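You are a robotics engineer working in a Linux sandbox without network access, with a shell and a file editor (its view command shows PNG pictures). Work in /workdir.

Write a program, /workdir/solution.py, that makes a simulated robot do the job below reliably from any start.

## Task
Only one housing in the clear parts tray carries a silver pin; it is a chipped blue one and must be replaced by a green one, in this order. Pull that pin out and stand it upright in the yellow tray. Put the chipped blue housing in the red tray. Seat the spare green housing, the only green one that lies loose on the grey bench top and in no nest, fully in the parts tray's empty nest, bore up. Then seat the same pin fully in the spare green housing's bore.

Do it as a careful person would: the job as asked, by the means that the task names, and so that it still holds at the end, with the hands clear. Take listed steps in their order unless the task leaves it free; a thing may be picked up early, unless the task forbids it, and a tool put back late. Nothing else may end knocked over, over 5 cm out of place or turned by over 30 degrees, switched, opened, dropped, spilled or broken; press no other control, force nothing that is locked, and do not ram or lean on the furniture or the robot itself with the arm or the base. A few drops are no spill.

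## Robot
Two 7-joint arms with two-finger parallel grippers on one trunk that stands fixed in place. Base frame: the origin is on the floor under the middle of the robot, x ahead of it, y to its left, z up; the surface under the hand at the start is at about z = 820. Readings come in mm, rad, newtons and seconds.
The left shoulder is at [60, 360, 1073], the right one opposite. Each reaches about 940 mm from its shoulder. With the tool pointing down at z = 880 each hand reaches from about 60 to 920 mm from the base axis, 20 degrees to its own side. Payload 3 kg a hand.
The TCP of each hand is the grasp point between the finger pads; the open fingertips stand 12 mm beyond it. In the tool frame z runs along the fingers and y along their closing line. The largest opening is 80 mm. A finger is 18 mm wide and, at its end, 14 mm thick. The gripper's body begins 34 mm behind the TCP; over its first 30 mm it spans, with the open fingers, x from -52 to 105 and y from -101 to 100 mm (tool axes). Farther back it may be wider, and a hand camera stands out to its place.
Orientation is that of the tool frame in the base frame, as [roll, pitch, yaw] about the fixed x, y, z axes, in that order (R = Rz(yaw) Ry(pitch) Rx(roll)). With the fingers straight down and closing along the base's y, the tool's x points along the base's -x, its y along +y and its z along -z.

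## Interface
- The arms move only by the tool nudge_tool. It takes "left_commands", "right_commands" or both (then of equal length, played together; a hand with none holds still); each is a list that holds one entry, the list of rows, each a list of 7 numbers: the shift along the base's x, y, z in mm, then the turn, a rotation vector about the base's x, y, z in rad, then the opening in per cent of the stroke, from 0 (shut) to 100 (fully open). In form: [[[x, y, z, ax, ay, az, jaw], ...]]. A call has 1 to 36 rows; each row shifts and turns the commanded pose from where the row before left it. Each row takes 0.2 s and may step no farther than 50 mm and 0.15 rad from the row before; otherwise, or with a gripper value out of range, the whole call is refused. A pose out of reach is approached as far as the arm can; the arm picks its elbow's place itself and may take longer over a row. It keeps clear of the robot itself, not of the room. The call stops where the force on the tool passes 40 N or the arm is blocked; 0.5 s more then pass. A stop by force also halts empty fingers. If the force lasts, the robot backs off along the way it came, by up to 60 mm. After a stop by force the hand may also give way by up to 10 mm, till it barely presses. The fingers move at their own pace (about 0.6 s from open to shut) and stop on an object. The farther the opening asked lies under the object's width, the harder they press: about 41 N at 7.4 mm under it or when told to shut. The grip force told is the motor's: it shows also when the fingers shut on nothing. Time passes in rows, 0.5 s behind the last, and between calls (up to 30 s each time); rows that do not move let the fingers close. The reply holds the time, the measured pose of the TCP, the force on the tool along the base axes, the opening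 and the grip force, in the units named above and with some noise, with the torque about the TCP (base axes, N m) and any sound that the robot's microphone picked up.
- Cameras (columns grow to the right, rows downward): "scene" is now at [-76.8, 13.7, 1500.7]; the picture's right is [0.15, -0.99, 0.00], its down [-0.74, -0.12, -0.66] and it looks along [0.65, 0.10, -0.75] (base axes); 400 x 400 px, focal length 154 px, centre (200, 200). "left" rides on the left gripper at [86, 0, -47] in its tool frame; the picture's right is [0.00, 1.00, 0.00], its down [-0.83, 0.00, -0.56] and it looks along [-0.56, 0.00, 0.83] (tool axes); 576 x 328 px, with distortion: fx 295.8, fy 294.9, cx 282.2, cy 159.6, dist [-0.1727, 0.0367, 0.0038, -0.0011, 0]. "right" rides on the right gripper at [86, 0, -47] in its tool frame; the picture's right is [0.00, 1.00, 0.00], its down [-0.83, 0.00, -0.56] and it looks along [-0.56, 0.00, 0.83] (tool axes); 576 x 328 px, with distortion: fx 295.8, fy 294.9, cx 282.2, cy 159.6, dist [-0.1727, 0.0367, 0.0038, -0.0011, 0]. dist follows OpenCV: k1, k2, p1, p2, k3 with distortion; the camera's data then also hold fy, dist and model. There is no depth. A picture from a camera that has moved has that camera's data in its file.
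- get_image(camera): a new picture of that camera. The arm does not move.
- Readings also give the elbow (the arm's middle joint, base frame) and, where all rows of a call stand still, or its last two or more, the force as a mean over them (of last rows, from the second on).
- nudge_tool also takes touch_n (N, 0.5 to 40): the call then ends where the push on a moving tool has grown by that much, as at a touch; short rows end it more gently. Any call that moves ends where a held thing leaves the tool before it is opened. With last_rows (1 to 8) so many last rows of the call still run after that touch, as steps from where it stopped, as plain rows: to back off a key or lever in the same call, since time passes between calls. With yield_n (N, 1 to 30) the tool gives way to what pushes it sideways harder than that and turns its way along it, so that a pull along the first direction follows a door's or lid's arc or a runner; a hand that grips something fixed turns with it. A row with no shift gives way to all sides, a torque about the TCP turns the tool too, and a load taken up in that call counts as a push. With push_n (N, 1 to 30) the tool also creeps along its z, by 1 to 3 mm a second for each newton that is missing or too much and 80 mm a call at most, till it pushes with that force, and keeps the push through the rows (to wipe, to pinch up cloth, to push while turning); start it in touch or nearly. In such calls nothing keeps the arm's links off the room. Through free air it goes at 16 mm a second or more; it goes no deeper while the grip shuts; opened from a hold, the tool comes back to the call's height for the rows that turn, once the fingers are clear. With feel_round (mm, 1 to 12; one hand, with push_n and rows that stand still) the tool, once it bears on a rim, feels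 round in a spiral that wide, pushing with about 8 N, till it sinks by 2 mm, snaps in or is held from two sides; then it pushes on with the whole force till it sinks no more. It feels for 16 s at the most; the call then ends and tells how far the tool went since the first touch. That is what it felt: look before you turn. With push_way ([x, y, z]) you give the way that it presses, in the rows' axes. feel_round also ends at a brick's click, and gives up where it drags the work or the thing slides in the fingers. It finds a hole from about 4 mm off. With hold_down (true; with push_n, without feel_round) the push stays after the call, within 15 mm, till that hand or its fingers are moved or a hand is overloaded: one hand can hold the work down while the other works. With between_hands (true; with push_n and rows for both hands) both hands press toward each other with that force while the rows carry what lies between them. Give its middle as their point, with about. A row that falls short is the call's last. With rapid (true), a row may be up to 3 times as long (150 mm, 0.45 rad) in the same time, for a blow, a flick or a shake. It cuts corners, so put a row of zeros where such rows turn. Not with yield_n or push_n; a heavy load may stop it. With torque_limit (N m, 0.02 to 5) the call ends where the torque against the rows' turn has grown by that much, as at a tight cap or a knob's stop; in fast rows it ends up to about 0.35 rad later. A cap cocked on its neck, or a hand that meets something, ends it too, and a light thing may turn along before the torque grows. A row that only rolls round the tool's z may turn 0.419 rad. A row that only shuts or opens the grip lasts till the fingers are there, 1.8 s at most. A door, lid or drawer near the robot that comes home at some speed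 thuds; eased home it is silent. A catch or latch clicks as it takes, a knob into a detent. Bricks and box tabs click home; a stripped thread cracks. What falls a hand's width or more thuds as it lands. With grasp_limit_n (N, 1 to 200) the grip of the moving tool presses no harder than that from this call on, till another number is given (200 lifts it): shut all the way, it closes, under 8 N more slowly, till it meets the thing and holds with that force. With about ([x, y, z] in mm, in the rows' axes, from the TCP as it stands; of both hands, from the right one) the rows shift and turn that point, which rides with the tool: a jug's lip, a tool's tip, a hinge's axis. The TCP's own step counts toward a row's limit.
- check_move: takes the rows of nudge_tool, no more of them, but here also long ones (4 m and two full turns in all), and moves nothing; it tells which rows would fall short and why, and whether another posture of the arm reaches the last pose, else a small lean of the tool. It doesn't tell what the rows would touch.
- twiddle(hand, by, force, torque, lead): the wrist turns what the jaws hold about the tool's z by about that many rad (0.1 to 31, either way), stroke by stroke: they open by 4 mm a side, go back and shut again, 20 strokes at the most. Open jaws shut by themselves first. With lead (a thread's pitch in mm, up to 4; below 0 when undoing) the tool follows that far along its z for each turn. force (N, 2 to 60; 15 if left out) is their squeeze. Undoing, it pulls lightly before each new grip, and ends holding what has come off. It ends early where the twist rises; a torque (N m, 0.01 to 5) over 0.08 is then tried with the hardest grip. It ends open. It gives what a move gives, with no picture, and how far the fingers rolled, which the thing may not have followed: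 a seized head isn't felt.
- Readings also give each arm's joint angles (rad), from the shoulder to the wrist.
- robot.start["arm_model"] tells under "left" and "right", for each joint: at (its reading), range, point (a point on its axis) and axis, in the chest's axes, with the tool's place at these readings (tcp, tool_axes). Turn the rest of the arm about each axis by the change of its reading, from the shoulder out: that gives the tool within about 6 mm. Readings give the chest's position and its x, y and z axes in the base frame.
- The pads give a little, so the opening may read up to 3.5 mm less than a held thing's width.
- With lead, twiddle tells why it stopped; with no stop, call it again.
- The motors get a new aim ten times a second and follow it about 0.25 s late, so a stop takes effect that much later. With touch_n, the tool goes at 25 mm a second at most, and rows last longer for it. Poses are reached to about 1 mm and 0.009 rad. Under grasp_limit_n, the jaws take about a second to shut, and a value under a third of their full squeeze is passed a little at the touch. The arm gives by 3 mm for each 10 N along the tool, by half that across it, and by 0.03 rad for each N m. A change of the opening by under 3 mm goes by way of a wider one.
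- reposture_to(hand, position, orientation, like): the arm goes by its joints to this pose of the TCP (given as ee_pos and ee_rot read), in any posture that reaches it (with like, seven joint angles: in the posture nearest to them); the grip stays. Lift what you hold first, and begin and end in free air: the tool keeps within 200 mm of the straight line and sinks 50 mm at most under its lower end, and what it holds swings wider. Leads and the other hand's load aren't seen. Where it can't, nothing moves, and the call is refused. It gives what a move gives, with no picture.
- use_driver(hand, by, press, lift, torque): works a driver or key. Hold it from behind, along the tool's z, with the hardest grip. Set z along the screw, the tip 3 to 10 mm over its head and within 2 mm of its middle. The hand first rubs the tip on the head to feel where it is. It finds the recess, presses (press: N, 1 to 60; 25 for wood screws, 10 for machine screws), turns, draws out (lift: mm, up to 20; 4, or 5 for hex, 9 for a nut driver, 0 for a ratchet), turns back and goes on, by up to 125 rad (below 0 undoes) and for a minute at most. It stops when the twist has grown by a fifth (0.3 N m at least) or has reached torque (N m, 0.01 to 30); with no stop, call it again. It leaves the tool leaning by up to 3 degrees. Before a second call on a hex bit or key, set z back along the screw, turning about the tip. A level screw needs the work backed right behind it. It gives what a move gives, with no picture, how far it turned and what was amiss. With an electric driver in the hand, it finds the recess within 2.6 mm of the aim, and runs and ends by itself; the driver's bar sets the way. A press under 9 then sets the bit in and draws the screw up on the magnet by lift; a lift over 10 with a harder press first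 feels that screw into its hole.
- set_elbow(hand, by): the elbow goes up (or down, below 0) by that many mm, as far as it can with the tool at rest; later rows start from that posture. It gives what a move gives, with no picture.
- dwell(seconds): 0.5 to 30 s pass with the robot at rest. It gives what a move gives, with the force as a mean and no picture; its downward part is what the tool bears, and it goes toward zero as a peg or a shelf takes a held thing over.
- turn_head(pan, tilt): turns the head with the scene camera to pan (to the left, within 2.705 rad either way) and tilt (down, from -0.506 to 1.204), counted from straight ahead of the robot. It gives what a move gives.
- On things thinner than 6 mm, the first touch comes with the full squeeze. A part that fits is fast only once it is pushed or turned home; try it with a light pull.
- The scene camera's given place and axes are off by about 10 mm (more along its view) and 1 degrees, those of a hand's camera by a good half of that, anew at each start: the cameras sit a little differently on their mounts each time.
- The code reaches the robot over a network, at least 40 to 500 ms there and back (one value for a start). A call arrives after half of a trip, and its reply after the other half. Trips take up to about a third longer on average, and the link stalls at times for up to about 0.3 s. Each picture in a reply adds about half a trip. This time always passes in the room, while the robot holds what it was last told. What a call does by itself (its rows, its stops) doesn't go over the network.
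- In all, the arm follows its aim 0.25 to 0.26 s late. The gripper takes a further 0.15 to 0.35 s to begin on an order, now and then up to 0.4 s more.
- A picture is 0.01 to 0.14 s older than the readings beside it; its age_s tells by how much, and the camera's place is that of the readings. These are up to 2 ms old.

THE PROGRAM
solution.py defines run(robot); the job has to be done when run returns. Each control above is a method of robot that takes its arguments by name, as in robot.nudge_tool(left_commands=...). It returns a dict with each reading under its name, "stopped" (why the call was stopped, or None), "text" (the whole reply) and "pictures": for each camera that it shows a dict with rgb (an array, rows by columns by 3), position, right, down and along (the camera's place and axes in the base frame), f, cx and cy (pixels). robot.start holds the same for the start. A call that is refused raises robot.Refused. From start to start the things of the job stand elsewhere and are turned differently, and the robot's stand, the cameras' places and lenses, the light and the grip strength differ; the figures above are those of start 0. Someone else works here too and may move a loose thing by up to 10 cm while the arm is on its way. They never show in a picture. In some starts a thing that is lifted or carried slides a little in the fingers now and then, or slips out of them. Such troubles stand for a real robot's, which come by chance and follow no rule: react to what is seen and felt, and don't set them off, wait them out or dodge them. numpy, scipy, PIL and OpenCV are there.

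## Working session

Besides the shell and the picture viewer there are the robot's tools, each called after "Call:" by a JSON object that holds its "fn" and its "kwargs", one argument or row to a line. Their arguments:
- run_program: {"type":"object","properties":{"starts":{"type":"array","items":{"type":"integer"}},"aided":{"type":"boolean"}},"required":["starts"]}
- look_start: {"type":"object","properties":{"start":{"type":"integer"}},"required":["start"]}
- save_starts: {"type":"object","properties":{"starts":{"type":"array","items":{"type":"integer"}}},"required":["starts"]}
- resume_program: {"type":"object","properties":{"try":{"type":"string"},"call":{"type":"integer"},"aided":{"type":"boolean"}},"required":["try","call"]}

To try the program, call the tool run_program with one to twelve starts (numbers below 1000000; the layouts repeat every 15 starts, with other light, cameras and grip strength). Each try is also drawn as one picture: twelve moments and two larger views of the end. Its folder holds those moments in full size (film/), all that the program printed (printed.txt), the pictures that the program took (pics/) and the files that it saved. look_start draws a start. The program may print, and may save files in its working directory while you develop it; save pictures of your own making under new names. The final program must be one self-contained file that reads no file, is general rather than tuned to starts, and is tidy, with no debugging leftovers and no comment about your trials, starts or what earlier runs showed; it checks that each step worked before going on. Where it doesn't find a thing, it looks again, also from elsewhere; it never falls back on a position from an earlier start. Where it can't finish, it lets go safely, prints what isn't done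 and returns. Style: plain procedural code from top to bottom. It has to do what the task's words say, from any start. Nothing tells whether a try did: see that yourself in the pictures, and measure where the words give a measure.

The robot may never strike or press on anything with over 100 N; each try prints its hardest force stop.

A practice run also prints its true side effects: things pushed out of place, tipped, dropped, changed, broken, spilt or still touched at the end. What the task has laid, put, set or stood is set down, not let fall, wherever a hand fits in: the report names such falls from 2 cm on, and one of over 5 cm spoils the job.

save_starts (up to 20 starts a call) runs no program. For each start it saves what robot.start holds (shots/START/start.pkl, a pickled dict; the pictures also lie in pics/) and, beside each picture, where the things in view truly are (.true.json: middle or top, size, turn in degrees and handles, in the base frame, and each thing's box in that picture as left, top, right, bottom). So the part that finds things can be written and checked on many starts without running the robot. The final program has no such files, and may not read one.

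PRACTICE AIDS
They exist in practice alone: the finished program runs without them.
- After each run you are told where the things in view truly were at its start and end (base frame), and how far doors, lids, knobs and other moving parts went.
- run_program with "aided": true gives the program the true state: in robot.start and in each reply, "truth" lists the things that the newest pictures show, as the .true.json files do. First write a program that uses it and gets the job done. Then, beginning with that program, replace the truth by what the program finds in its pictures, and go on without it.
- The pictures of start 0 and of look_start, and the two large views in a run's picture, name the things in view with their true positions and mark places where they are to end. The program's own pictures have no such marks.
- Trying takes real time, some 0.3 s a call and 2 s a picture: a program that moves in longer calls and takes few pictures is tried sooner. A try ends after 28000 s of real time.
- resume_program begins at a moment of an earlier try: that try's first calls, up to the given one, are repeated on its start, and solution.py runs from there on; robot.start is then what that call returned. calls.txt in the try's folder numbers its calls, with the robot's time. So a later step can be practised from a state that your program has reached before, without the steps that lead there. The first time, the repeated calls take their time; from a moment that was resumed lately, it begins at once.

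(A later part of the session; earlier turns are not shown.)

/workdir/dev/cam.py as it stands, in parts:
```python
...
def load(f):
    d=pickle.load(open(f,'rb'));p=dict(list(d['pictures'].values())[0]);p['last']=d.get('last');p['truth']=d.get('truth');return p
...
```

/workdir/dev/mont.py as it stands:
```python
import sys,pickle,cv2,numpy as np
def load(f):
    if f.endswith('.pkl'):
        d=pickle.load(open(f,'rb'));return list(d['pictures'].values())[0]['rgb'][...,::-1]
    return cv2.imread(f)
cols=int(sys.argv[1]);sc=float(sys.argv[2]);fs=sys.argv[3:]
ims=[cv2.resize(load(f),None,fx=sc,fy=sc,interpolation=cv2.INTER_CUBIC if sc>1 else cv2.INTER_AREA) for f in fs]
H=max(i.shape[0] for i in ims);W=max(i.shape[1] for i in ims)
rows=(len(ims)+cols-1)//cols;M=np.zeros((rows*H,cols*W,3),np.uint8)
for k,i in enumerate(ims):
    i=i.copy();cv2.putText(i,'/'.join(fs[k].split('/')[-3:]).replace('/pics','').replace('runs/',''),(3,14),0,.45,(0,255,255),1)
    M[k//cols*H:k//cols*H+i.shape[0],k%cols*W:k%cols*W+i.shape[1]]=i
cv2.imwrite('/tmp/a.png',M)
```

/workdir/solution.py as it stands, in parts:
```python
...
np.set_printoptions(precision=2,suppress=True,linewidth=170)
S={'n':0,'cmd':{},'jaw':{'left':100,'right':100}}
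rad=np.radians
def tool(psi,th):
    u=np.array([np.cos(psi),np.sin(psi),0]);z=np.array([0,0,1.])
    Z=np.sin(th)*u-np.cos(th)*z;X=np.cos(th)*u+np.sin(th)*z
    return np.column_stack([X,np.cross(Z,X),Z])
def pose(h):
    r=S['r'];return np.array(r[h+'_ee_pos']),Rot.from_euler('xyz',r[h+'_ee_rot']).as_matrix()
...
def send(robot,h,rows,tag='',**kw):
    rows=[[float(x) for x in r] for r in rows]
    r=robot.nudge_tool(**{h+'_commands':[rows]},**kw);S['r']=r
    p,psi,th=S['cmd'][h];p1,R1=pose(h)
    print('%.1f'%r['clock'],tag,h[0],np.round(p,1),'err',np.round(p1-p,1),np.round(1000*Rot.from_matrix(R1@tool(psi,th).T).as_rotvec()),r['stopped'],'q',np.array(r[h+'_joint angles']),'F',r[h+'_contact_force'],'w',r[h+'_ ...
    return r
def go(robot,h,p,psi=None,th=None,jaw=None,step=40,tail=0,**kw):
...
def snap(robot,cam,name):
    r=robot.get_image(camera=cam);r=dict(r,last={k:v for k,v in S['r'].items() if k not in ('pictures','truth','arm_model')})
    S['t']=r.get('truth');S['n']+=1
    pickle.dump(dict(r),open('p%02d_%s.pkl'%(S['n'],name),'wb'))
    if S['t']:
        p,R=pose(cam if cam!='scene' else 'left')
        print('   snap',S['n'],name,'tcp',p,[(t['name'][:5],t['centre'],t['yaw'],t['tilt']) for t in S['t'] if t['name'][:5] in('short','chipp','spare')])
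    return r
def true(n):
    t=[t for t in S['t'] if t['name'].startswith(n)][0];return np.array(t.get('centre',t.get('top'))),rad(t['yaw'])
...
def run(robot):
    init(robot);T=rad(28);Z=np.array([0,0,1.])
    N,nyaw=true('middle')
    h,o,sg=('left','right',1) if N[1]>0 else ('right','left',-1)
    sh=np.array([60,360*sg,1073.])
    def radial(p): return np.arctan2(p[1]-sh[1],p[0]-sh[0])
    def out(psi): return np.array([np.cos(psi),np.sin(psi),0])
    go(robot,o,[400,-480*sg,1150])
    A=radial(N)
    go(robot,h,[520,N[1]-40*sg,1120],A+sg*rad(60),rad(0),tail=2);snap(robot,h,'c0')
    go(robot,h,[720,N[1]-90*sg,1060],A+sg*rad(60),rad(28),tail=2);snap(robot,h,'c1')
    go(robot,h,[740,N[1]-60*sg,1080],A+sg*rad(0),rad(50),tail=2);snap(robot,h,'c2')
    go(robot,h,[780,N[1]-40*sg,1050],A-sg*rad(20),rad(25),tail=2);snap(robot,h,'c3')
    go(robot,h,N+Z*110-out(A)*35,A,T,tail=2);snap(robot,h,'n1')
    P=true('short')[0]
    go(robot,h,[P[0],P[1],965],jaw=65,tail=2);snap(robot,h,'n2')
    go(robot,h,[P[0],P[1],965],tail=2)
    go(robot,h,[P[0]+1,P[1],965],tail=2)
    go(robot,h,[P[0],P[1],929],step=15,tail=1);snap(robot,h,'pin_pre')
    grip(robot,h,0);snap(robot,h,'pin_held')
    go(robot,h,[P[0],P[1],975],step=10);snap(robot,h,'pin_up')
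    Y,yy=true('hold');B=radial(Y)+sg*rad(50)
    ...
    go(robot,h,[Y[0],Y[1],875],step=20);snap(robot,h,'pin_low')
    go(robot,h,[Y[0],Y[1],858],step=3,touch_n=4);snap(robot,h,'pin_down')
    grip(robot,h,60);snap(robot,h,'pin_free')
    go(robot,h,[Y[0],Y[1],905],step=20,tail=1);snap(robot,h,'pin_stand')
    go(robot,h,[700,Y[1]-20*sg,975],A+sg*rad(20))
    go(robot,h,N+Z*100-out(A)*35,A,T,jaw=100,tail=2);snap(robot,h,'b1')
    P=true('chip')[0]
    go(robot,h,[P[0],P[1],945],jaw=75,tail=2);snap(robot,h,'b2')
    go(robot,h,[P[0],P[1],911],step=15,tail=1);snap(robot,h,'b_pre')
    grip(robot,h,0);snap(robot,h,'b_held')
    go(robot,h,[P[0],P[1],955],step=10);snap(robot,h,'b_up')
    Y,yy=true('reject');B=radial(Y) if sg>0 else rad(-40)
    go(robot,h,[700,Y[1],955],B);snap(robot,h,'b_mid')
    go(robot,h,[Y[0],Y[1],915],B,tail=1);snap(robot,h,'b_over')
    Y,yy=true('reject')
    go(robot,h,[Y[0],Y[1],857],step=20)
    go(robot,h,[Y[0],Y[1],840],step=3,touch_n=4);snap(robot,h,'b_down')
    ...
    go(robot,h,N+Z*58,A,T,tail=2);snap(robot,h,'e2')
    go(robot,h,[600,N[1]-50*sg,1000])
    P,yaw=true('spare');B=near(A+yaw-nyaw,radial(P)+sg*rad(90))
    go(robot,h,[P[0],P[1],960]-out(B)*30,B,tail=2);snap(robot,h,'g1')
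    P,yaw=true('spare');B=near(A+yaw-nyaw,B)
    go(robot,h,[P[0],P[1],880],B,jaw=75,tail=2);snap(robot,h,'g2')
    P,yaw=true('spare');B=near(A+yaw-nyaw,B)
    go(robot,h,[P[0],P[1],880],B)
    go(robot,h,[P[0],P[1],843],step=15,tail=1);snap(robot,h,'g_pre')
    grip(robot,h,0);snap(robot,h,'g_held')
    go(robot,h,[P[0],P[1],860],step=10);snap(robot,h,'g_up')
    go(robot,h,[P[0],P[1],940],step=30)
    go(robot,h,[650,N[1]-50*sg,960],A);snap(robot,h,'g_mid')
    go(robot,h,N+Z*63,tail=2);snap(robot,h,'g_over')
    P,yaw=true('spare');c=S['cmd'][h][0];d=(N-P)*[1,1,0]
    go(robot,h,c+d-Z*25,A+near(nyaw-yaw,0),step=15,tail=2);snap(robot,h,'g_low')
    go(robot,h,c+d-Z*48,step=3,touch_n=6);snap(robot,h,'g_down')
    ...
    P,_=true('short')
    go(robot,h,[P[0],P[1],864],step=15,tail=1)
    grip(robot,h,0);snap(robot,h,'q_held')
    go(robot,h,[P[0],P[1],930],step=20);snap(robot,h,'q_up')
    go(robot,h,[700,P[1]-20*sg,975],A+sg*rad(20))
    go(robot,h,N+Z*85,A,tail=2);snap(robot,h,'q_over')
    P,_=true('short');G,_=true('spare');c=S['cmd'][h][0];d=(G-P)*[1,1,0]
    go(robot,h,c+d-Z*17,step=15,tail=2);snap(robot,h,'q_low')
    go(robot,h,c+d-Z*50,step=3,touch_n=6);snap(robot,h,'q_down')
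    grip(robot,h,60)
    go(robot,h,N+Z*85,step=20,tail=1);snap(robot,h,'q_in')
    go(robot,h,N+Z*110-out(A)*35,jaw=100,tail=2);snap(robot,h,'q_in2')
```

```bash
cd /workdir/runs/004_start2; sed -e "s/stopped in row \([0-9]*\) (left hand): the force[^q]*asked; [^q]*/STOP\1 /; s/\[\"stopped.*//; s/ None q/ q/; s/ \[\]$//" printed.txt | sed -e "s/'//g; s/\.0,/,/g; s/\.0\]/]/g" | cut -c1-175 | head -95
```

```text
2.8 go r [ 400. -480. 1150.] err [-1.5 -2.  -0.5] [ 2. -2.  1.] q [-0.08 -0.65 -0.22  2.47 -0.13  1.32 -0.22] F [0.1, 0.3, 0.3] w 80.2 0.0
7.5 go l [ 520.   89. 1120.] err [-1.2 -1.4 -1.3] [ 3. -0.  3.] q [ 0.44 -0.07  0.09  2.03  0.01  1.19 -1.84] F [-0.3, 0.1, 0] w 79.9 0.2
   snap 1 c0 tcp [ 518.8   87.6 1118.7] [(short, [871, 129, 911], -90, 0), (chipp, [871, 129, 898], -90, 0), (spare, [378, 95, 830], -67, 0)]
10.5 go l [ 720.   39. 1060.] err [-1.3 -0.5 -1.4] [2. 0. 1.] q [ 0.53  0.53  0.04  1.41 -0.55  1.14 -1.59] F [-0.1, -0.3, 0.4] w 79.9 0.0
   snap 2 c1 tcp [ 718.7   38.5 1058.6] [(short, [871, 129, 911], -90, 0), (chipp, [871, 129, 898], -90, 0), (spare, [378, 95, 830], -67, 0)]
13.9 go l [ 740.   69. 1080.] err [-0.7  0.3 -0.2] [ 0. -3.  3.] q [ 0.27  0.35  0.07  1.88 -0.92  0.07 -2.21] F [-0.3, 0.2, -0.3] w 79.9 0.1
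   snap 3 c2 tcp [ 739.3   69.3 1079.8] [(short, [871, 129, 911], -90, 0), (chipp, [871, 129, 898], -90, 0), (spare, [378, 95, 830], -67, 0)]
16.5 go l [ 780.   89. 1050.] err [-1.  -0.7  0.4] [-1.  1.  3.] q [-0.2   0.61  0.68  1.54 -0.37  0.7  -3.23] F [-0.3, -0.7, 0.7] w 79.9 0.1
   snap 4 c3 tcp [ 779.    88.3 1050.4] [(short, [871, 129, 911], -90, 0), (chipp, [871, 129, 898], -90, 0), (spare, [378, 95, 830], -67, 0)]
18.9 go l [837.3 138.6 997. ] err [-0.7 -0.9 -0.4] [ 0. -0. -0.] q [-0.07  0.73  0.45  1.42 -0.48  0.58 -2.88] F [-0.1, -0.2, -0.4] w 79.9 0.1
   snap 5 n1 tcp [836.6 137.7 996.6] [(short, [871, 129, 911], -90, 0), (chipp, [871, 129, 898], -90, 0), (spare, [378, 95, 830], -67, 0)]
21.0 go l [871. 129. 965.] err [-1.5  0.3 -0.3] [ 0. -0. -1.] q [-0.01  0.9   0.43  1.21 -0.5   0.62 -2.9 ] F [0, 0.5, -0.4] w 51.9 0.0
   snap 6 n2 tcp [869.5 129.3 964.7] [(short, [871, 129, 911], -90, 0), (chipp, [871, 129, 898], -90, 0), (spare, [378, 95, 830], -67, 0)]
23.0 go l [871. 129. 965.] err [-1.2 -0.5 -0.3] [ 0. -0. -1.] q [-0.01  0.9   0.43  1.21 -0.5   0.63 -2.9 ] F [-1.6, -0.1, -0.4] w 51.9 0.0
24.6 go l [872. 129. 965.] err [-0.5  0.  -0.1] [ 0. -0. -1.] q [-0.01  0.91  0.43  1.2  -0.5   0.63 -2.9 ] F [0, -0.4, 0.6] w 51.9 0.0
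26.2 go l [871. 129. 929.] err [-0.2 -0.1 -0.6] [-0. -2. -1.] q [-0.    0.95  0.41  1.21 -0.52  0.57 -2.88] F [-0.3, 0.5, 0.7] w 51.9 0.1
   snap 7 pin_pre tcp [870.8 128.9 928.4] [(short, [871, 129, 911], -90, 0), (chipp, [871, 129, 898], -90, 0), (spare, [378, 95, 830], -67, 0)]
28.6 grip l [871. 129. 929.] err [-0.2  0.  -0.7] [ 0. -0. -1.] q [-0.    0.95  0.41  1.21 -0.52  0.57 -2.88] F [0.3, -0.5, -0.4] w 24.1 45.1
   snap 8 pin_held tcp [870.8 129.  928.3] [(short, [871, 129, 911], -90, 0), (chipp, [871, 129, 898], -90, 0), (spare, [378, 95, 830], -67, 0)]
31.1 go l [871. 129. 975.] err [ 0.2  0.1 -0.3] [ 0. -0. -1.] q [-0.02  0.89  0.44  1.2  -0.5   0.65 -2.91] F [0.2, -0.4, -1.1] w 24.1 44.8
   snap 9 pin_up tcp [871.2 129.1 974.7] [(short, [871, 129, 957], -90, 0), (chipp, [871, 129, 898], -90, 0), (spare, [378, 95, 830], -67, 0)]
33.4 go l [700. 125. 975.] err [-1.2 -0.7  0.9] [-3. -1. -0.] q [ 0.12  0.36  0.25  1.98 -0.68  0.43 -2.17] F [0.8, 0.3, -0.5] w 24.1 44.6
   snap 10 pin_mid tcp [698.8 124.3 975.9] [(short, [699, 123, 959], -70, 0), (chipp, [871, 129, 898], -90, 0), (spare, [378, 95, 830], -67, 0)]
35.8 go l [590. 145. 930.] err [ 0.  -0.3 -0.2] [ 2. -3. -2.] q [ 0.28  0.2   0.14  2.27 -0.9   0.53 -1.48] F [0.1, 1.2, 0] w 24.1 45.5
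   snap 11 pin_over tcp [590.  144.7 929.8] [(short, [590, 145, 912], -46, 0), (chipp, [871, 129, 898], -90, 0), (spare, [378, 95, 830], -67, 0)]
37.7 go l [590. 145. 875.] err [-0.7 -0.5  0.3] [ 1. -3. -3.] q [ 0.31  0.33  0.09  2.25 -1.06  0.46 -1.32] F [-0.4, -0.5, 0.2] w 24.1 45.0
   snap 12 pin_low tcp [589.3 144.5 875.3] [(short, [589, 145, 858], -46, 0), (chipp, [871, 129, 898], -90, 0), (spare, [378, 95, 830], -67, 0)]
40.2 go l [590. 145. 858.] err [-0.6 -0.2  7.4] [ 0. -1. -3.] STOP5 q [ 0.32  0.35  0.08  2.24 -1.09  0.45 -1.29] F [0.6, 0.3, -0.2] w 24.1 45.0 
   snap 13 pin_down tcp [589.4 144.8 865.4] [(short, [590, 145, 848], -46, 0), (chipp, [871, 129, 898], -90, 0), (spare, [378, 95, 830], -67, 0)]
42.5 grip l [589.4 144.8 865.4] err [0. 0. 0.] [ 0. -1. -3.] q [ 0.32  0.35  0.08  2.24 -1.09  0.45 -1.29] F [0.5, -0.5, -1.2] w 48.3 0.0
   snap 14 pin_free tcp [589.4 144.8 865.4] [(short, [590, 145, 848], -46, 0), (chipp, [871, 129, 898], -90, 0), (spare, [378, 95, 830], -67, 0)]
44.5 go l [590. 145. 905.] err [-1.1 -0.5 -0.8] [ 0. -1. -3.] q [ 0.29  0.26  0.12  2.26 -0.98  0.49 -1.41] F [0.8, 0.4, 0.9] w 48.3 0.2
   snap 15 pin_stand tcp [588.9 144.5 904.2] [(short, [590, 145, 848], -46, 0), (chipp, [871, 129, 898], -90, 0), (spare, [378, 95, 830], -67, 0)]
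46.8 go l [700. 125. 975.] err [ 0.5 -0.9  0.5] [-1.  1.  1.] q [ 0.1   0.37  0.26  1.97 -0.69  0.44 -2.17] F [0.1, -0.4, 0.3] w 48.3 0.1
48.9 go l [837.3 138.6 987. ] err [-0.  -1.3 -1.6] [-1. -4. -1.] q [-0.08  0.75  0.46  1.43 -0.52  0.57 -2.85] F [0.9, -0.5, 0.4] w 80.0 0.0
   snap 16 b1 tcp [837.3 137.3 985.4] [(short, [590, 145, 848], -46, 0), (chipp, [871, 129, 898], -90, 0), (spare, [378, 95, 830], -67, 0)]
51.1 go l [871. 129. 945.] err [ 0.2  0.5 -0.4] [-1. -4. -1.] q [-0.02  0.94  0.43  1.21 -0.53  0.6  -2.88] F [0.5, 0.3, 0.1] w 60.2 0.1
   snap 17 b2 tcp [871.2 129.5 944.6] [(short, [590, 145, 848], -46, 0), (chipp, [871, 129, 898], -90, 0), (spare, [378, 95, 830], -67, 0)]
53.3 go l [871. 129. 911.] err [-0.5  0.6 -1.1] [-0. -2. -1.] q [-0.01  0.98  0.41  1.2  -0.55  0.55 -2.87] F [-0.6, 0.5, 0] w 60.2 0.0
   snap 18 b_pre tcp [870.5 129.6 909.9] [(short, [590, 145, 848], -46, 0), (chipp, [871, 129, 898], -90, 0), (spare, [378, 95, 830], -67, 0)]
55.9 grip l [871. 129. 911.] err [-0.5  0.6 -0.7] [-0. -2. -1.] q [-0.01  0.98  0.41  1.21 -0.55  0.55 -2.87] F [0.1, 0.2, 0.3] w 35.7 45.0
   snap 19 b_held tcp [870.5 129.6 910.3] [(short, [590, 145, 848], -46, 0), (chipp, [871, 129, 899], -90, 0), (spare, [378, 95, 830], -67, 0)]
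58.3 go l [871. 129. 955.] err [0.6 0.6 0.1] [-0. -2. -1.] q [-0.02  0.92  0.44  1.2  -0.53  0.62 -2.89] F [-0.3, 0.2, 0] w 35.7 45.2
   snap 20 b_up tcp [871.6 129.6 955.1] [(short, [590, 145, 848], -46, 0), (chipp, [872, 129, 943], -90, 0), (spare, [378, 95, 830], -67, 0)]
61.3 go l [ 700. -135.  955.] err [-1.1 -0.1  2.2] [-5. -0.  4.] q [ 0.2   0.84  0.59  1.42 -0.63  0.55 -2.9 ] F [0.7, 0.3, -0.6] w 35.4 44.0
   snap 21 b_mid tcp [ 698.9 -135.1  957.2] [(short, [590, 145, 848], -46, 0), (chipp, [699, -136, 943], -119, 2), (spare, [378, 95, 830], -67, 0)]
63.5 go l [ 590. -135.  915.] err [-0.6  1.4  2. ] [-1. -2. -0.] q [ 0.27  0.63  0.48  1.83 -0.73  0.31 -2.64] F [-0.9, 0.1, -0.1] w 35.4 44.2
   snap 22 b_over tcp [ 589.4 -133.6  917. ] [(short, [590, 145, 848], -46, 0), (chipp, [590, -134, 903], -119, 2), (spare, [378, 95, 830], -67, 0)]
65.5 go l [ 590. -135.  857.] err [-1.3  0.3 -0.1] [-1. -3. -2.] q [ 0.36  0.74  0.36  1.79 -0.83  0.22 -2.55] F [-1, -0.7, 0.5] w 35.4 44.0
67.2 go l [ 590. -135.  840.] err [-1.   0.1 10.5] [-2. -3. -0.] STOP4 q [ 0.37  0.75  0.35  1.78 -0.83  0.21 -2.54] F [-0.4, 0.9, 0.6] w 35.4 43.7 
   snap 23 b_down tcp [ 589.  -134.9  850.5] [(short, [590, 145, 848], -46, 0), (chipp, [590, -136, 837], -119, 2), (spare, [378, 95, 830], -67, 0)]
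69.4 grip l [ 589.  -134.9  850.5] err [0. 0. 0.] [-2. -3. -0.] q [ 0.37  0.75  0.35  1.78 -0.83  0.21 -2.54] F [0.3, -0.3, -0.1] w 56.2 0.1
71.3 go l [ 590. -135.  960.] err [ 0.5 -0.4  1.6] [-1. -2. -0.] q [ 0.21  0.57  0.57  1.83 -0.67  0.39 -2.69] F [-0.1, -0.6, -0.6] w 56.2 0.1
   snap 24 b_lies tcp [ 590.5 -135.4  961.6] [(short, [590, 145, 848], -46, 0), (chipp, [590, -136, 835], -119, 0), (spare, [378, 95, 830], -67, 0)]
75.1 go l [837.3 138.6 987. ] err [-0.5  0.4  0.4] [-1.  0.  3.] q [-0.1   0.75  0.48  1.43 -0.53  0.58 -2.85] F [0.1, -0.1, -0.7] w 80.1 0.0
   snap 25 e1 tcp [836.8 139.  987.4] [(short, [590, 145, 848], -46, 0), (chipp, [590, -136, 835], -119, 0), (spare, [378, 95, 830], -67, 0)]
77.3 go l [871. 129. 945.] err [-1.2  1.  -1.3] [-2.  0.  0.] q [-0.03  0.93  0.45  1.21 -0.55  0.6  -2.87] F [-0.5, -0.2, -0.6] w 80.1 0.0
   snap 26 e2 tcp [869.8 130.  943.7] [(short, [590, 145, 848], -46, 0), (chipp, [590, -136, 835], -119, 0), (spare, [378, 95, 830], -67, 0)]
80.4 go l [ 600.   79. 1000.] err [ 0.  -0.3  0.2] [-2. -2.  1.] q [-0.06  0.14  0.51  2.27 -0.52  0.29 -2.52] F [-0.3, 0.5, 0.2] w 80.1 0.0
83.1 go l [348.2  91.3 960. ] err [-0.3  1.   2. ] [ 0. -3.  3.] q [ 0.25 -0.45  0.62  2.88 -0.41  0.38 -1.8 ] F [0.1, -0.4, -0.2] w 80.1 0.0
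   snap 27 g1 tcp [347.9  92.3 962. ] [(short, [590, 145, 848], -46, 0), (chipp, [590, -136, 835], -119, 0), (spare, [378, 95, 830], -67, 0)]
85.5 go l [378.  95. 880.] err [-2.3  0.2  1.6] [ 2. -4.  2.] q [-0.57 -0.15  1.25  2.75 -1.16  0.24 -1.2 ] F [0.3, 0.8, 0.4] w 60.2 0.0
   snap 28 g2 tcp [375.7  95.2 881.6] [(short, [590, 145, 848], -46, 0), (chipp, [590, -136, 835], -119, 0), (spare, [378, 95, 830], -67, 0)]
87.1 go l [378.  95. 880.] err [-2.4  0.2  1.6] [ 0. -4.  1.] q [-0.57 -0.15  1.25  2.75 -1.16  0.24 -1.2 ] F [0.1, -0.1, 0.4] w 60.2 0.0
88.8 go l [378.  95. 843.] err [-1.4  0.5  0.1] [-2.  2.  2.] q [-0.59  0.3   1.24  2.67 -1.65  0.59 -0.9 ] F [0.6, 0.3, 0.3] w 60.2 0.0
   snap 29 g_pre tcp [376.6  95.5 843.1] [(short, [590, 145, 848], -46, 0), (chipp, [590, -136, 835], -119, 0), (spare, [378, 95, 830], -67, 0)]
91.8 grip l [378.  95. 843.] err [-1.5  0.5  0.3] [-2.  2.  2.] q [-0.59  0.3   1.24  2.67 -1.64  0.59 -0.9 ] F [-0.7, -0.9, 0.3] w 39.2 44.8
   snap 30 g_held tcp [376.5  95.5 843.3] [(short, [590, 145, 848], -46, 0), (chipp, [590, -136, 835], -119, 0), (spare, [378, 96, 830], -68, 0)]
93.6 go l [378.  95. 860.] err [-1.4  2.2  0. ] [-2.  3.  2.] q [-0.69  0.17  1.35  2.69 -1.53  0.49 -0.96] F [0.7, 0.1, -0.5] w 39.2 45.0
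   snap 31 g_up tcp [376.6  97.2 860. ] [(short, [590, 145, 848], -46, 0), (chipp, [590, -136, 835], -119, 0), (spare, [378, 97, 847], -68, 0)]
95.8 go l [378.  95. 940.] err [0.8 1.9 2.3] [-1. -0.  3.] q [ 0.03 -0.34  0.73  2.83 -0.56  0.29 -1.74] F [0.3, 0.2, 0.8] w 39.2 44.5
98.0 go l [650.  79. 960.] err [1.1 1.6 2.1] [-3. -0.  2.] q [-0.31  0.42  0.74  2.08 -0.93  0.37 -2.29] F [0.4, 0.4, -1.1] w 39.1 44.3
   snap 32 g_mid tcp [651.1  80.6 962.1] [(short, [590, 145, 848], -46, 0), (chipp, [590, -136, 835], -119, 0), (spare, [652, 80, 944], -92, 1)]
100.9 go l [871. 129. 950.] err [ 1.3  0.8 -1.5] [-0. -0.  1.] q [-0.15  1.01  0.68  1.17 -0.81  0.69 -2.77] F [0.2, -0.2, -1.3] w 38.8 42.2
   snap 33 g_over tcp [872.3 129.8 948.5] [(short, [590, 145, 848], -46, 0), (chipp, [590, -136, 835], -119, 0), (spare, [874, 129, 925], -93, 4)]
103.1 go l [868. 129. 925.] err [ 0.2  0.6 -0.1] [-1.  2. -3.] q [-0.14  1.02  0.64  1.2  -0.83  0.65 -2.69] F [-0.9, -0.3, -0.5] w 38.8 43.1
   snap 34 g_low tcp [868.2 129.6 924.9] [(short, [590, 145, 848], -46, 0), (chipp, [590, -136, 835], -119, 0), (spare, [870, 129, 901], -90, 4)]
105.5 go l [868. 129. 902.] err [ 0.2 -0.5 17.9] [-1.  2. -3.] STOP5 q [-0.13  1.03  0.63  1.19 -0.83  0.65 -2.69] F [-0.7, -0.6, 0.5] w 38.8 42.3 
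   snap 35 g_down tcp [868.2 128.5 919.9] [(short, [590, 145, 848], -46, 0), (chipp, [590, -136, 835], -119, 0), (spare, [870, 128, 897], -90, 0)]
107.9 grip l [868.2 128.5 919.9] err [-0.1  1.4  0.1] [-1.  2. -3.] q [-0.14  1.03  0.63  1.2  -0.83  0.64 -2.69] F [0.5, 0.6, -0.1] w 55.9 0.2
109.3 go l [871. 129. 950.] err [-0.7  0.9 -0.9] [-1.  2. -3.] q [-0.14  0.99  0.65  1.19 -0.81  0.69 -2.71] F [0.3, -0.5, 0] w 55.9 0.2
   snap 36 g_in tcp [870.3 129.9 949.1] [(short, [590, 145, 848], -46, 0), (chipp, [590, -136, 835], -119, 0), (spare, [870, 129, 897], -90, 0)]
111.5 go l [837.3 138.6 987. ] err [-0.6  1.9 -0.3] [-1.  0. -3.] q [-0.24  0.83  0.69  1.4  -0.79  0.66 -2.67] F [0.7, -0.7, 0.8] w 79.9 0.0
   snap 37 g_in2 tcp [836.7 140.5 986.7] [(short, [590, 145, 848], -46, 0), (chipp, [590, -136, 835], -119, 0), (spare, [870, 129, 897], -90, 0)]
113.9 go l [700. 125. 975.] err [-1.2  0.9  0.1] [ 1. -0. -1.] q [-0.2   0.43  0.59  1.96 -0.9   0.52 -2.05] F [-0.1, 0, -1.4] w 79.9 0.1
116.0 go l [559.1 128.6 940. ] err [-0.7  0.8  0.1] [0. 2. 2.] q [-0.07  0.15  0.56  2.33 -0.94  0.6  -1.41] F [-0.5, 0.7, -0.8] w 79.9 0.0
   snap 38 q1 tcp [558.4 129.4 940.1] [(short, [590, 145, 848], -46, 0), (chipp, [590, -136, 835], -119, 0), (spare, [870, 129, 897], -90, 0)]
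118.2 go l [590. 145. 900.] err [-0.5  1.  -1. ] [0. 2. 0.] q [-0.06  0.3   0.48  2.25 -1.1   0.57 -1.33] F [-0.1, 1.2, -0.5] w 51.8 0.1
   snap 39 q2 tcp [589.5 146.  899. ] [(short, [590, 145, 848], -46, 0), (chipp, [590, -136, 835], -119, 0), (spare, [870, 129, 897], -90, 0)]
120.4 go l [590. 145. 864.] err [-0.2  0.6 -1.6] [0. 2. 2.] q [-0.06  0.4   0.47  2.22 -1.24  0.57 -1.22] F [0.4, -0.3, -0.4] w 51.8 0.0
122.3 grip l [590. 145. 864.] err [-0.2  0.7 -1.4] [0. 2. 0.] q [-0.06  0.4   0.47  2.22 -1.24  0.57 -1.22] F [0.4, -0.2, 1.3] w 24.6 45.0
   snap 40 q_held tcp [589.8 145.7 862.6] [(short, [590, 145, 848], -47, 1), (chipp, [590, -136, 835], -119, 0), (spare, [870, 129, 897], -90, 0)]
124.6 go l [590. 145. 930.] err [-1.3  0.6  0.8] [0. 2. 0.] q [-0.12  0.23  0.55  2.26 -1.    0.59 -1.42] F [-0.6, 1, 0.2] w 24.6 45.0
   snap 41 q_up tcp [588.7 145.6 930.8] [(short, [588, 145, 916], -47, 1), (chipp, [590, -136, 835], -119, 0), (spare, [870, 129, 897], -90, 0)]
126.9 go l [700. 125. 975.] err [-0.3  0.8  1.4] [-0.  2. -2.] q [-0.21  0.43  0.6   1.95 -0.9   0.53 -2.05] F [0.9, 0.1, 0.2] w 24.6 45.1
```

```bash
cd /workdir/runs/004_start2; python3 ../../dev/mont.py 3 1 p*_c0.pkl p*_c1.pkl p*_c2.pkl p*pin_held.pkl p*pin_up.pkl p*pin_over.pkl p*pin_stand.pkl p*_b1.pkl p*b_up.pkl p*_e1.pkl p*g_up.pkl p*g_over.pkl p*_q1.pkl p*q_over.pkl p*q_down.pkl
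```

```text
(no output)
```

View /tmp/a.png

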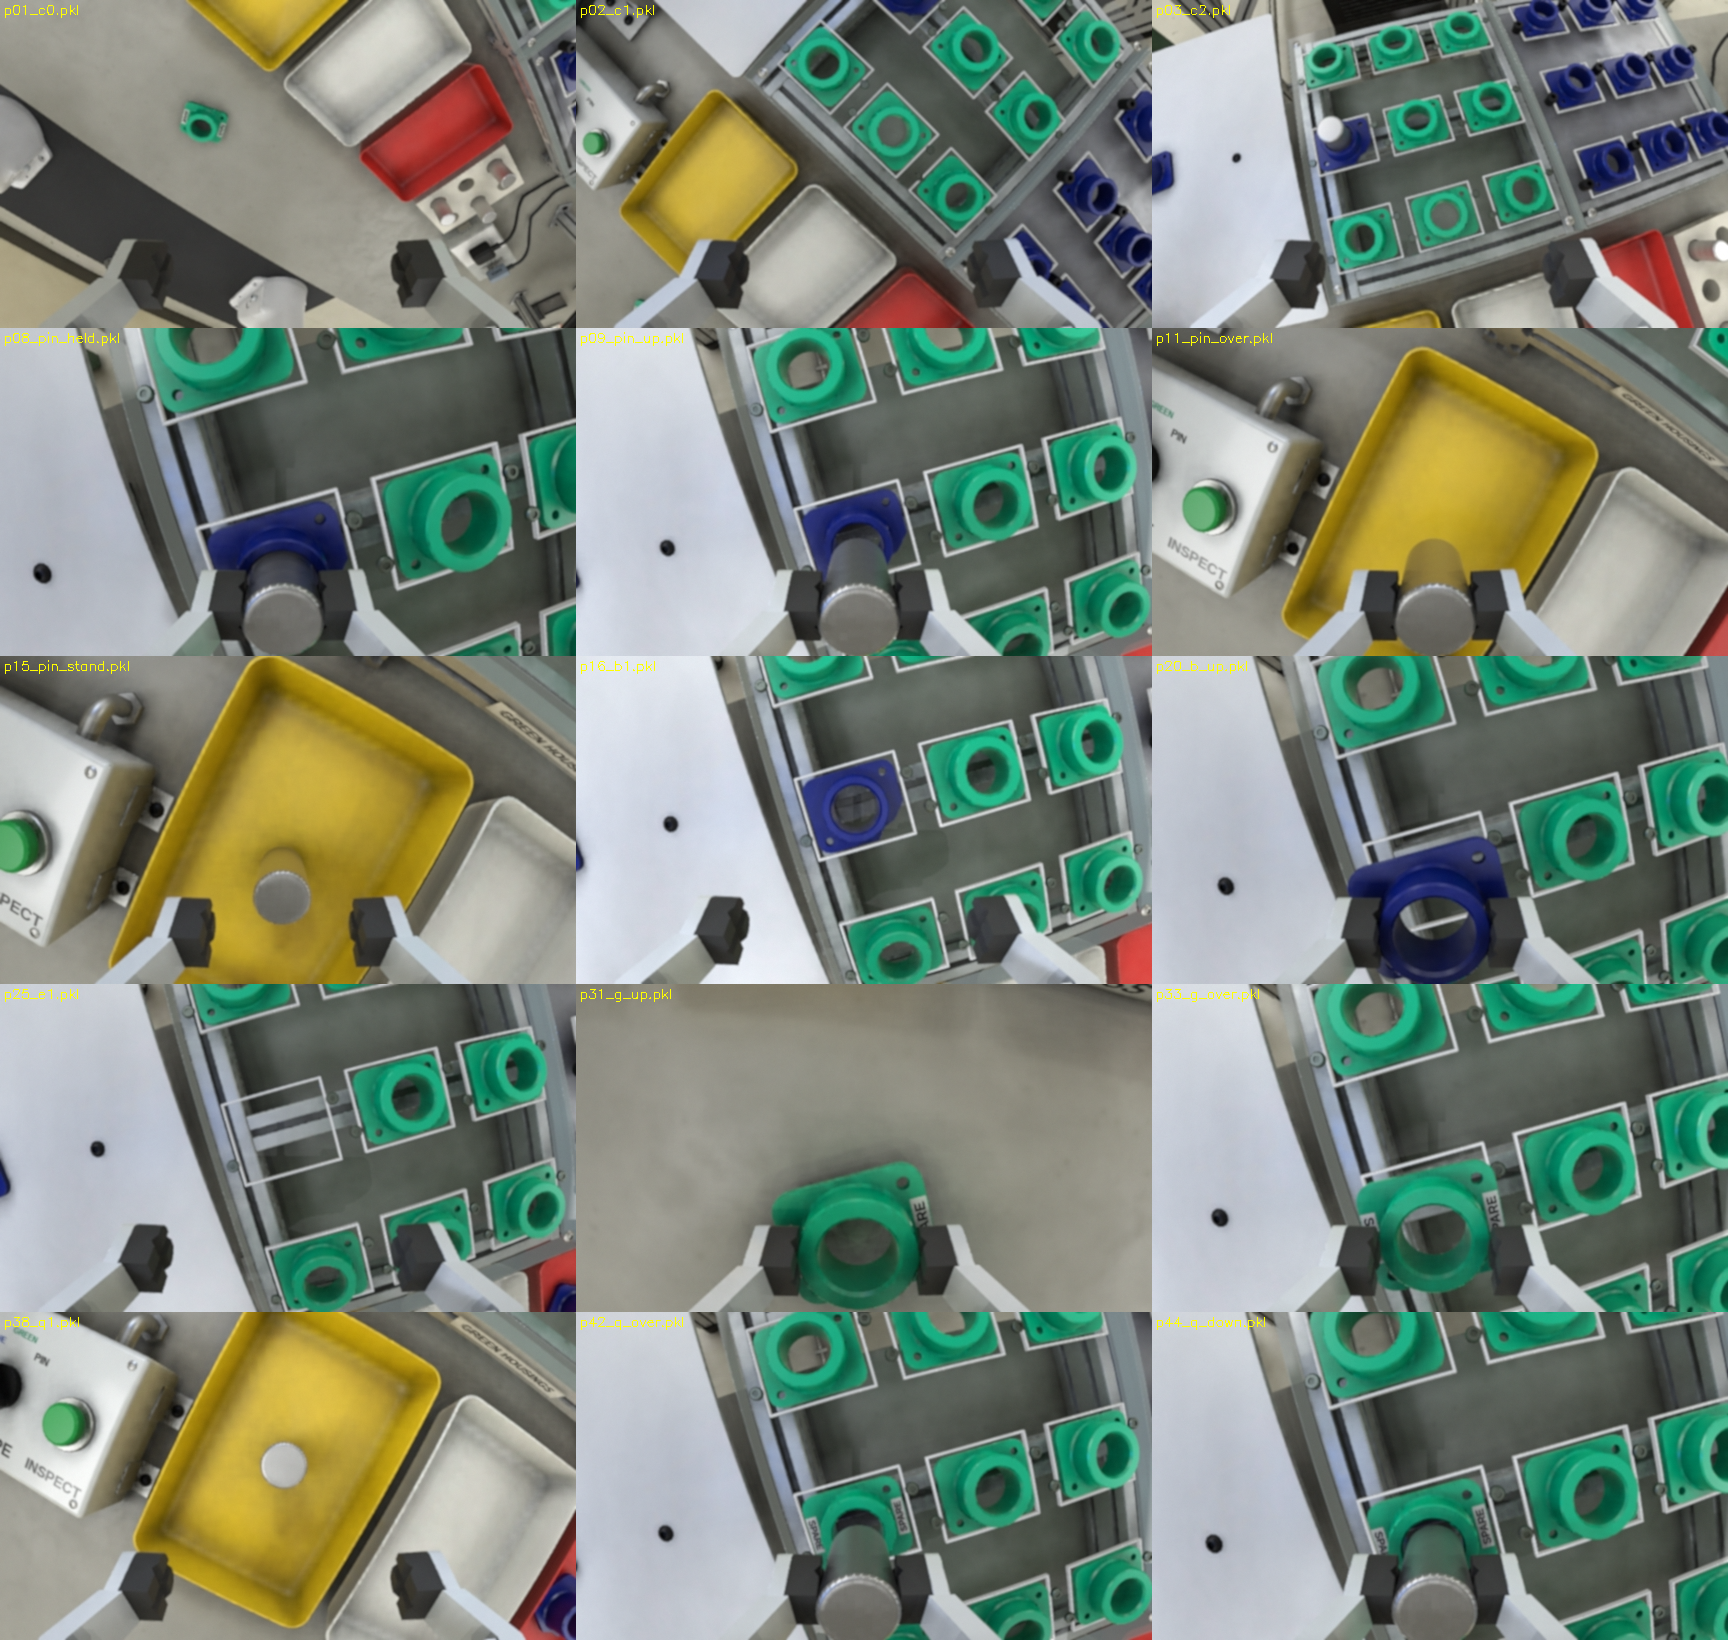

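```bash
cd /workdir; python3 - <<'E'
s=open('solution.py').read()
s=s.replace("S={'n':0","LOG=open('log.txt','w',buffering=1)\ndef print(*a): LOG.write(' '.join(map(str,a))+'\\n')\nS={'n':0")
a=s.index("    go(robot,h,[520,N[1]-40*sg,1120]");b=s.index("    go(robot,h,N+Z*110-out(A)*35,A,T,tail=2);snap(robot,h,'n1')")
s=s[:a]+"""    M=np.array([740,N[1]-110*sg,890])
    def view(psi,th,d,name):
        R=tool(psi,th);C=M-d*(R@[-.56,0,.83]);go(robot,h,C-R@[86,0,-47],psi,th,tail=2);snap(robot,h,name)
    go(robot,h,[560,N[1]-60*sg,1120],A+sg*rad(90),rad(20))
    view(A+sg*rad(90),rad(34),270,'c0')
    view(A+sg*rad(45),rad(15),270,'c1')
    view(A+sg*rad(20),rad(55),270,'c2')
    view(A-sg*rad(10),rad(30),300,'c3')
"""+s[b:]
s=s.replace("[P[0],P[1],843]","[P[0],P[1],841]").replace("[P[0],P[1],911]","[P[0],P[1],909]")
s=s.replace("""    go(robot,h,c+d-Z*50,step=3,touch_n=6);snap(robot,h,'q_down')
""","""    go(robot,h,c+d-Z*50,step=3,touch_n=6);snap(robot,h,'q_down')
    if true('short')[0][2]>913:
        send(robot,h,[[0]*7]*3,'feel',push_n=10,feel_round=4,push_way=[0,0,-1]);S['cmd'][h]=(pose(h)[0],A,T);snap(robot,h,'q_felt')
""")
s=s.replace("r['stopped'],'q'","(r['stopped'] or '')[:70],'q'").replace("'head','clock')","'head','clock','stopped')")
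open('solution.py','w').write(s)
E
cat > dev/slide.py <<'E'
import sys,glob,pickle,numpy as np
for d in sys.argv[1:]:
    print('==',d);out=[]
    for f in sorted(glob.glob(d+'/p*.pkl')):
        n=f.split('/')[-1][4:-4];p=pickle.load(open(f,'rb'));h=list(p['pictures'])[0]
        key={'pin':'short','b':'chip','g':'spare','q':'short'}.get(n.split('_')[0])
        if not key or '_' not in n or n.split('_')[1] in('pre','free','stand','lies','in2'):continue
        t=[t for t in p['truth'] if t['name'].startswith(key)][0];c=np.array(t['centre'])-p['last'][h+'_ee_pos']
        out.append('%s(%.0f,%.0f,%.0f t%d w%.1f)'%(n,*c,t['tilt'],p['last'][h+'_gripper_width']))
    print(' '.join(out))
E
```

```text
(no output)
```

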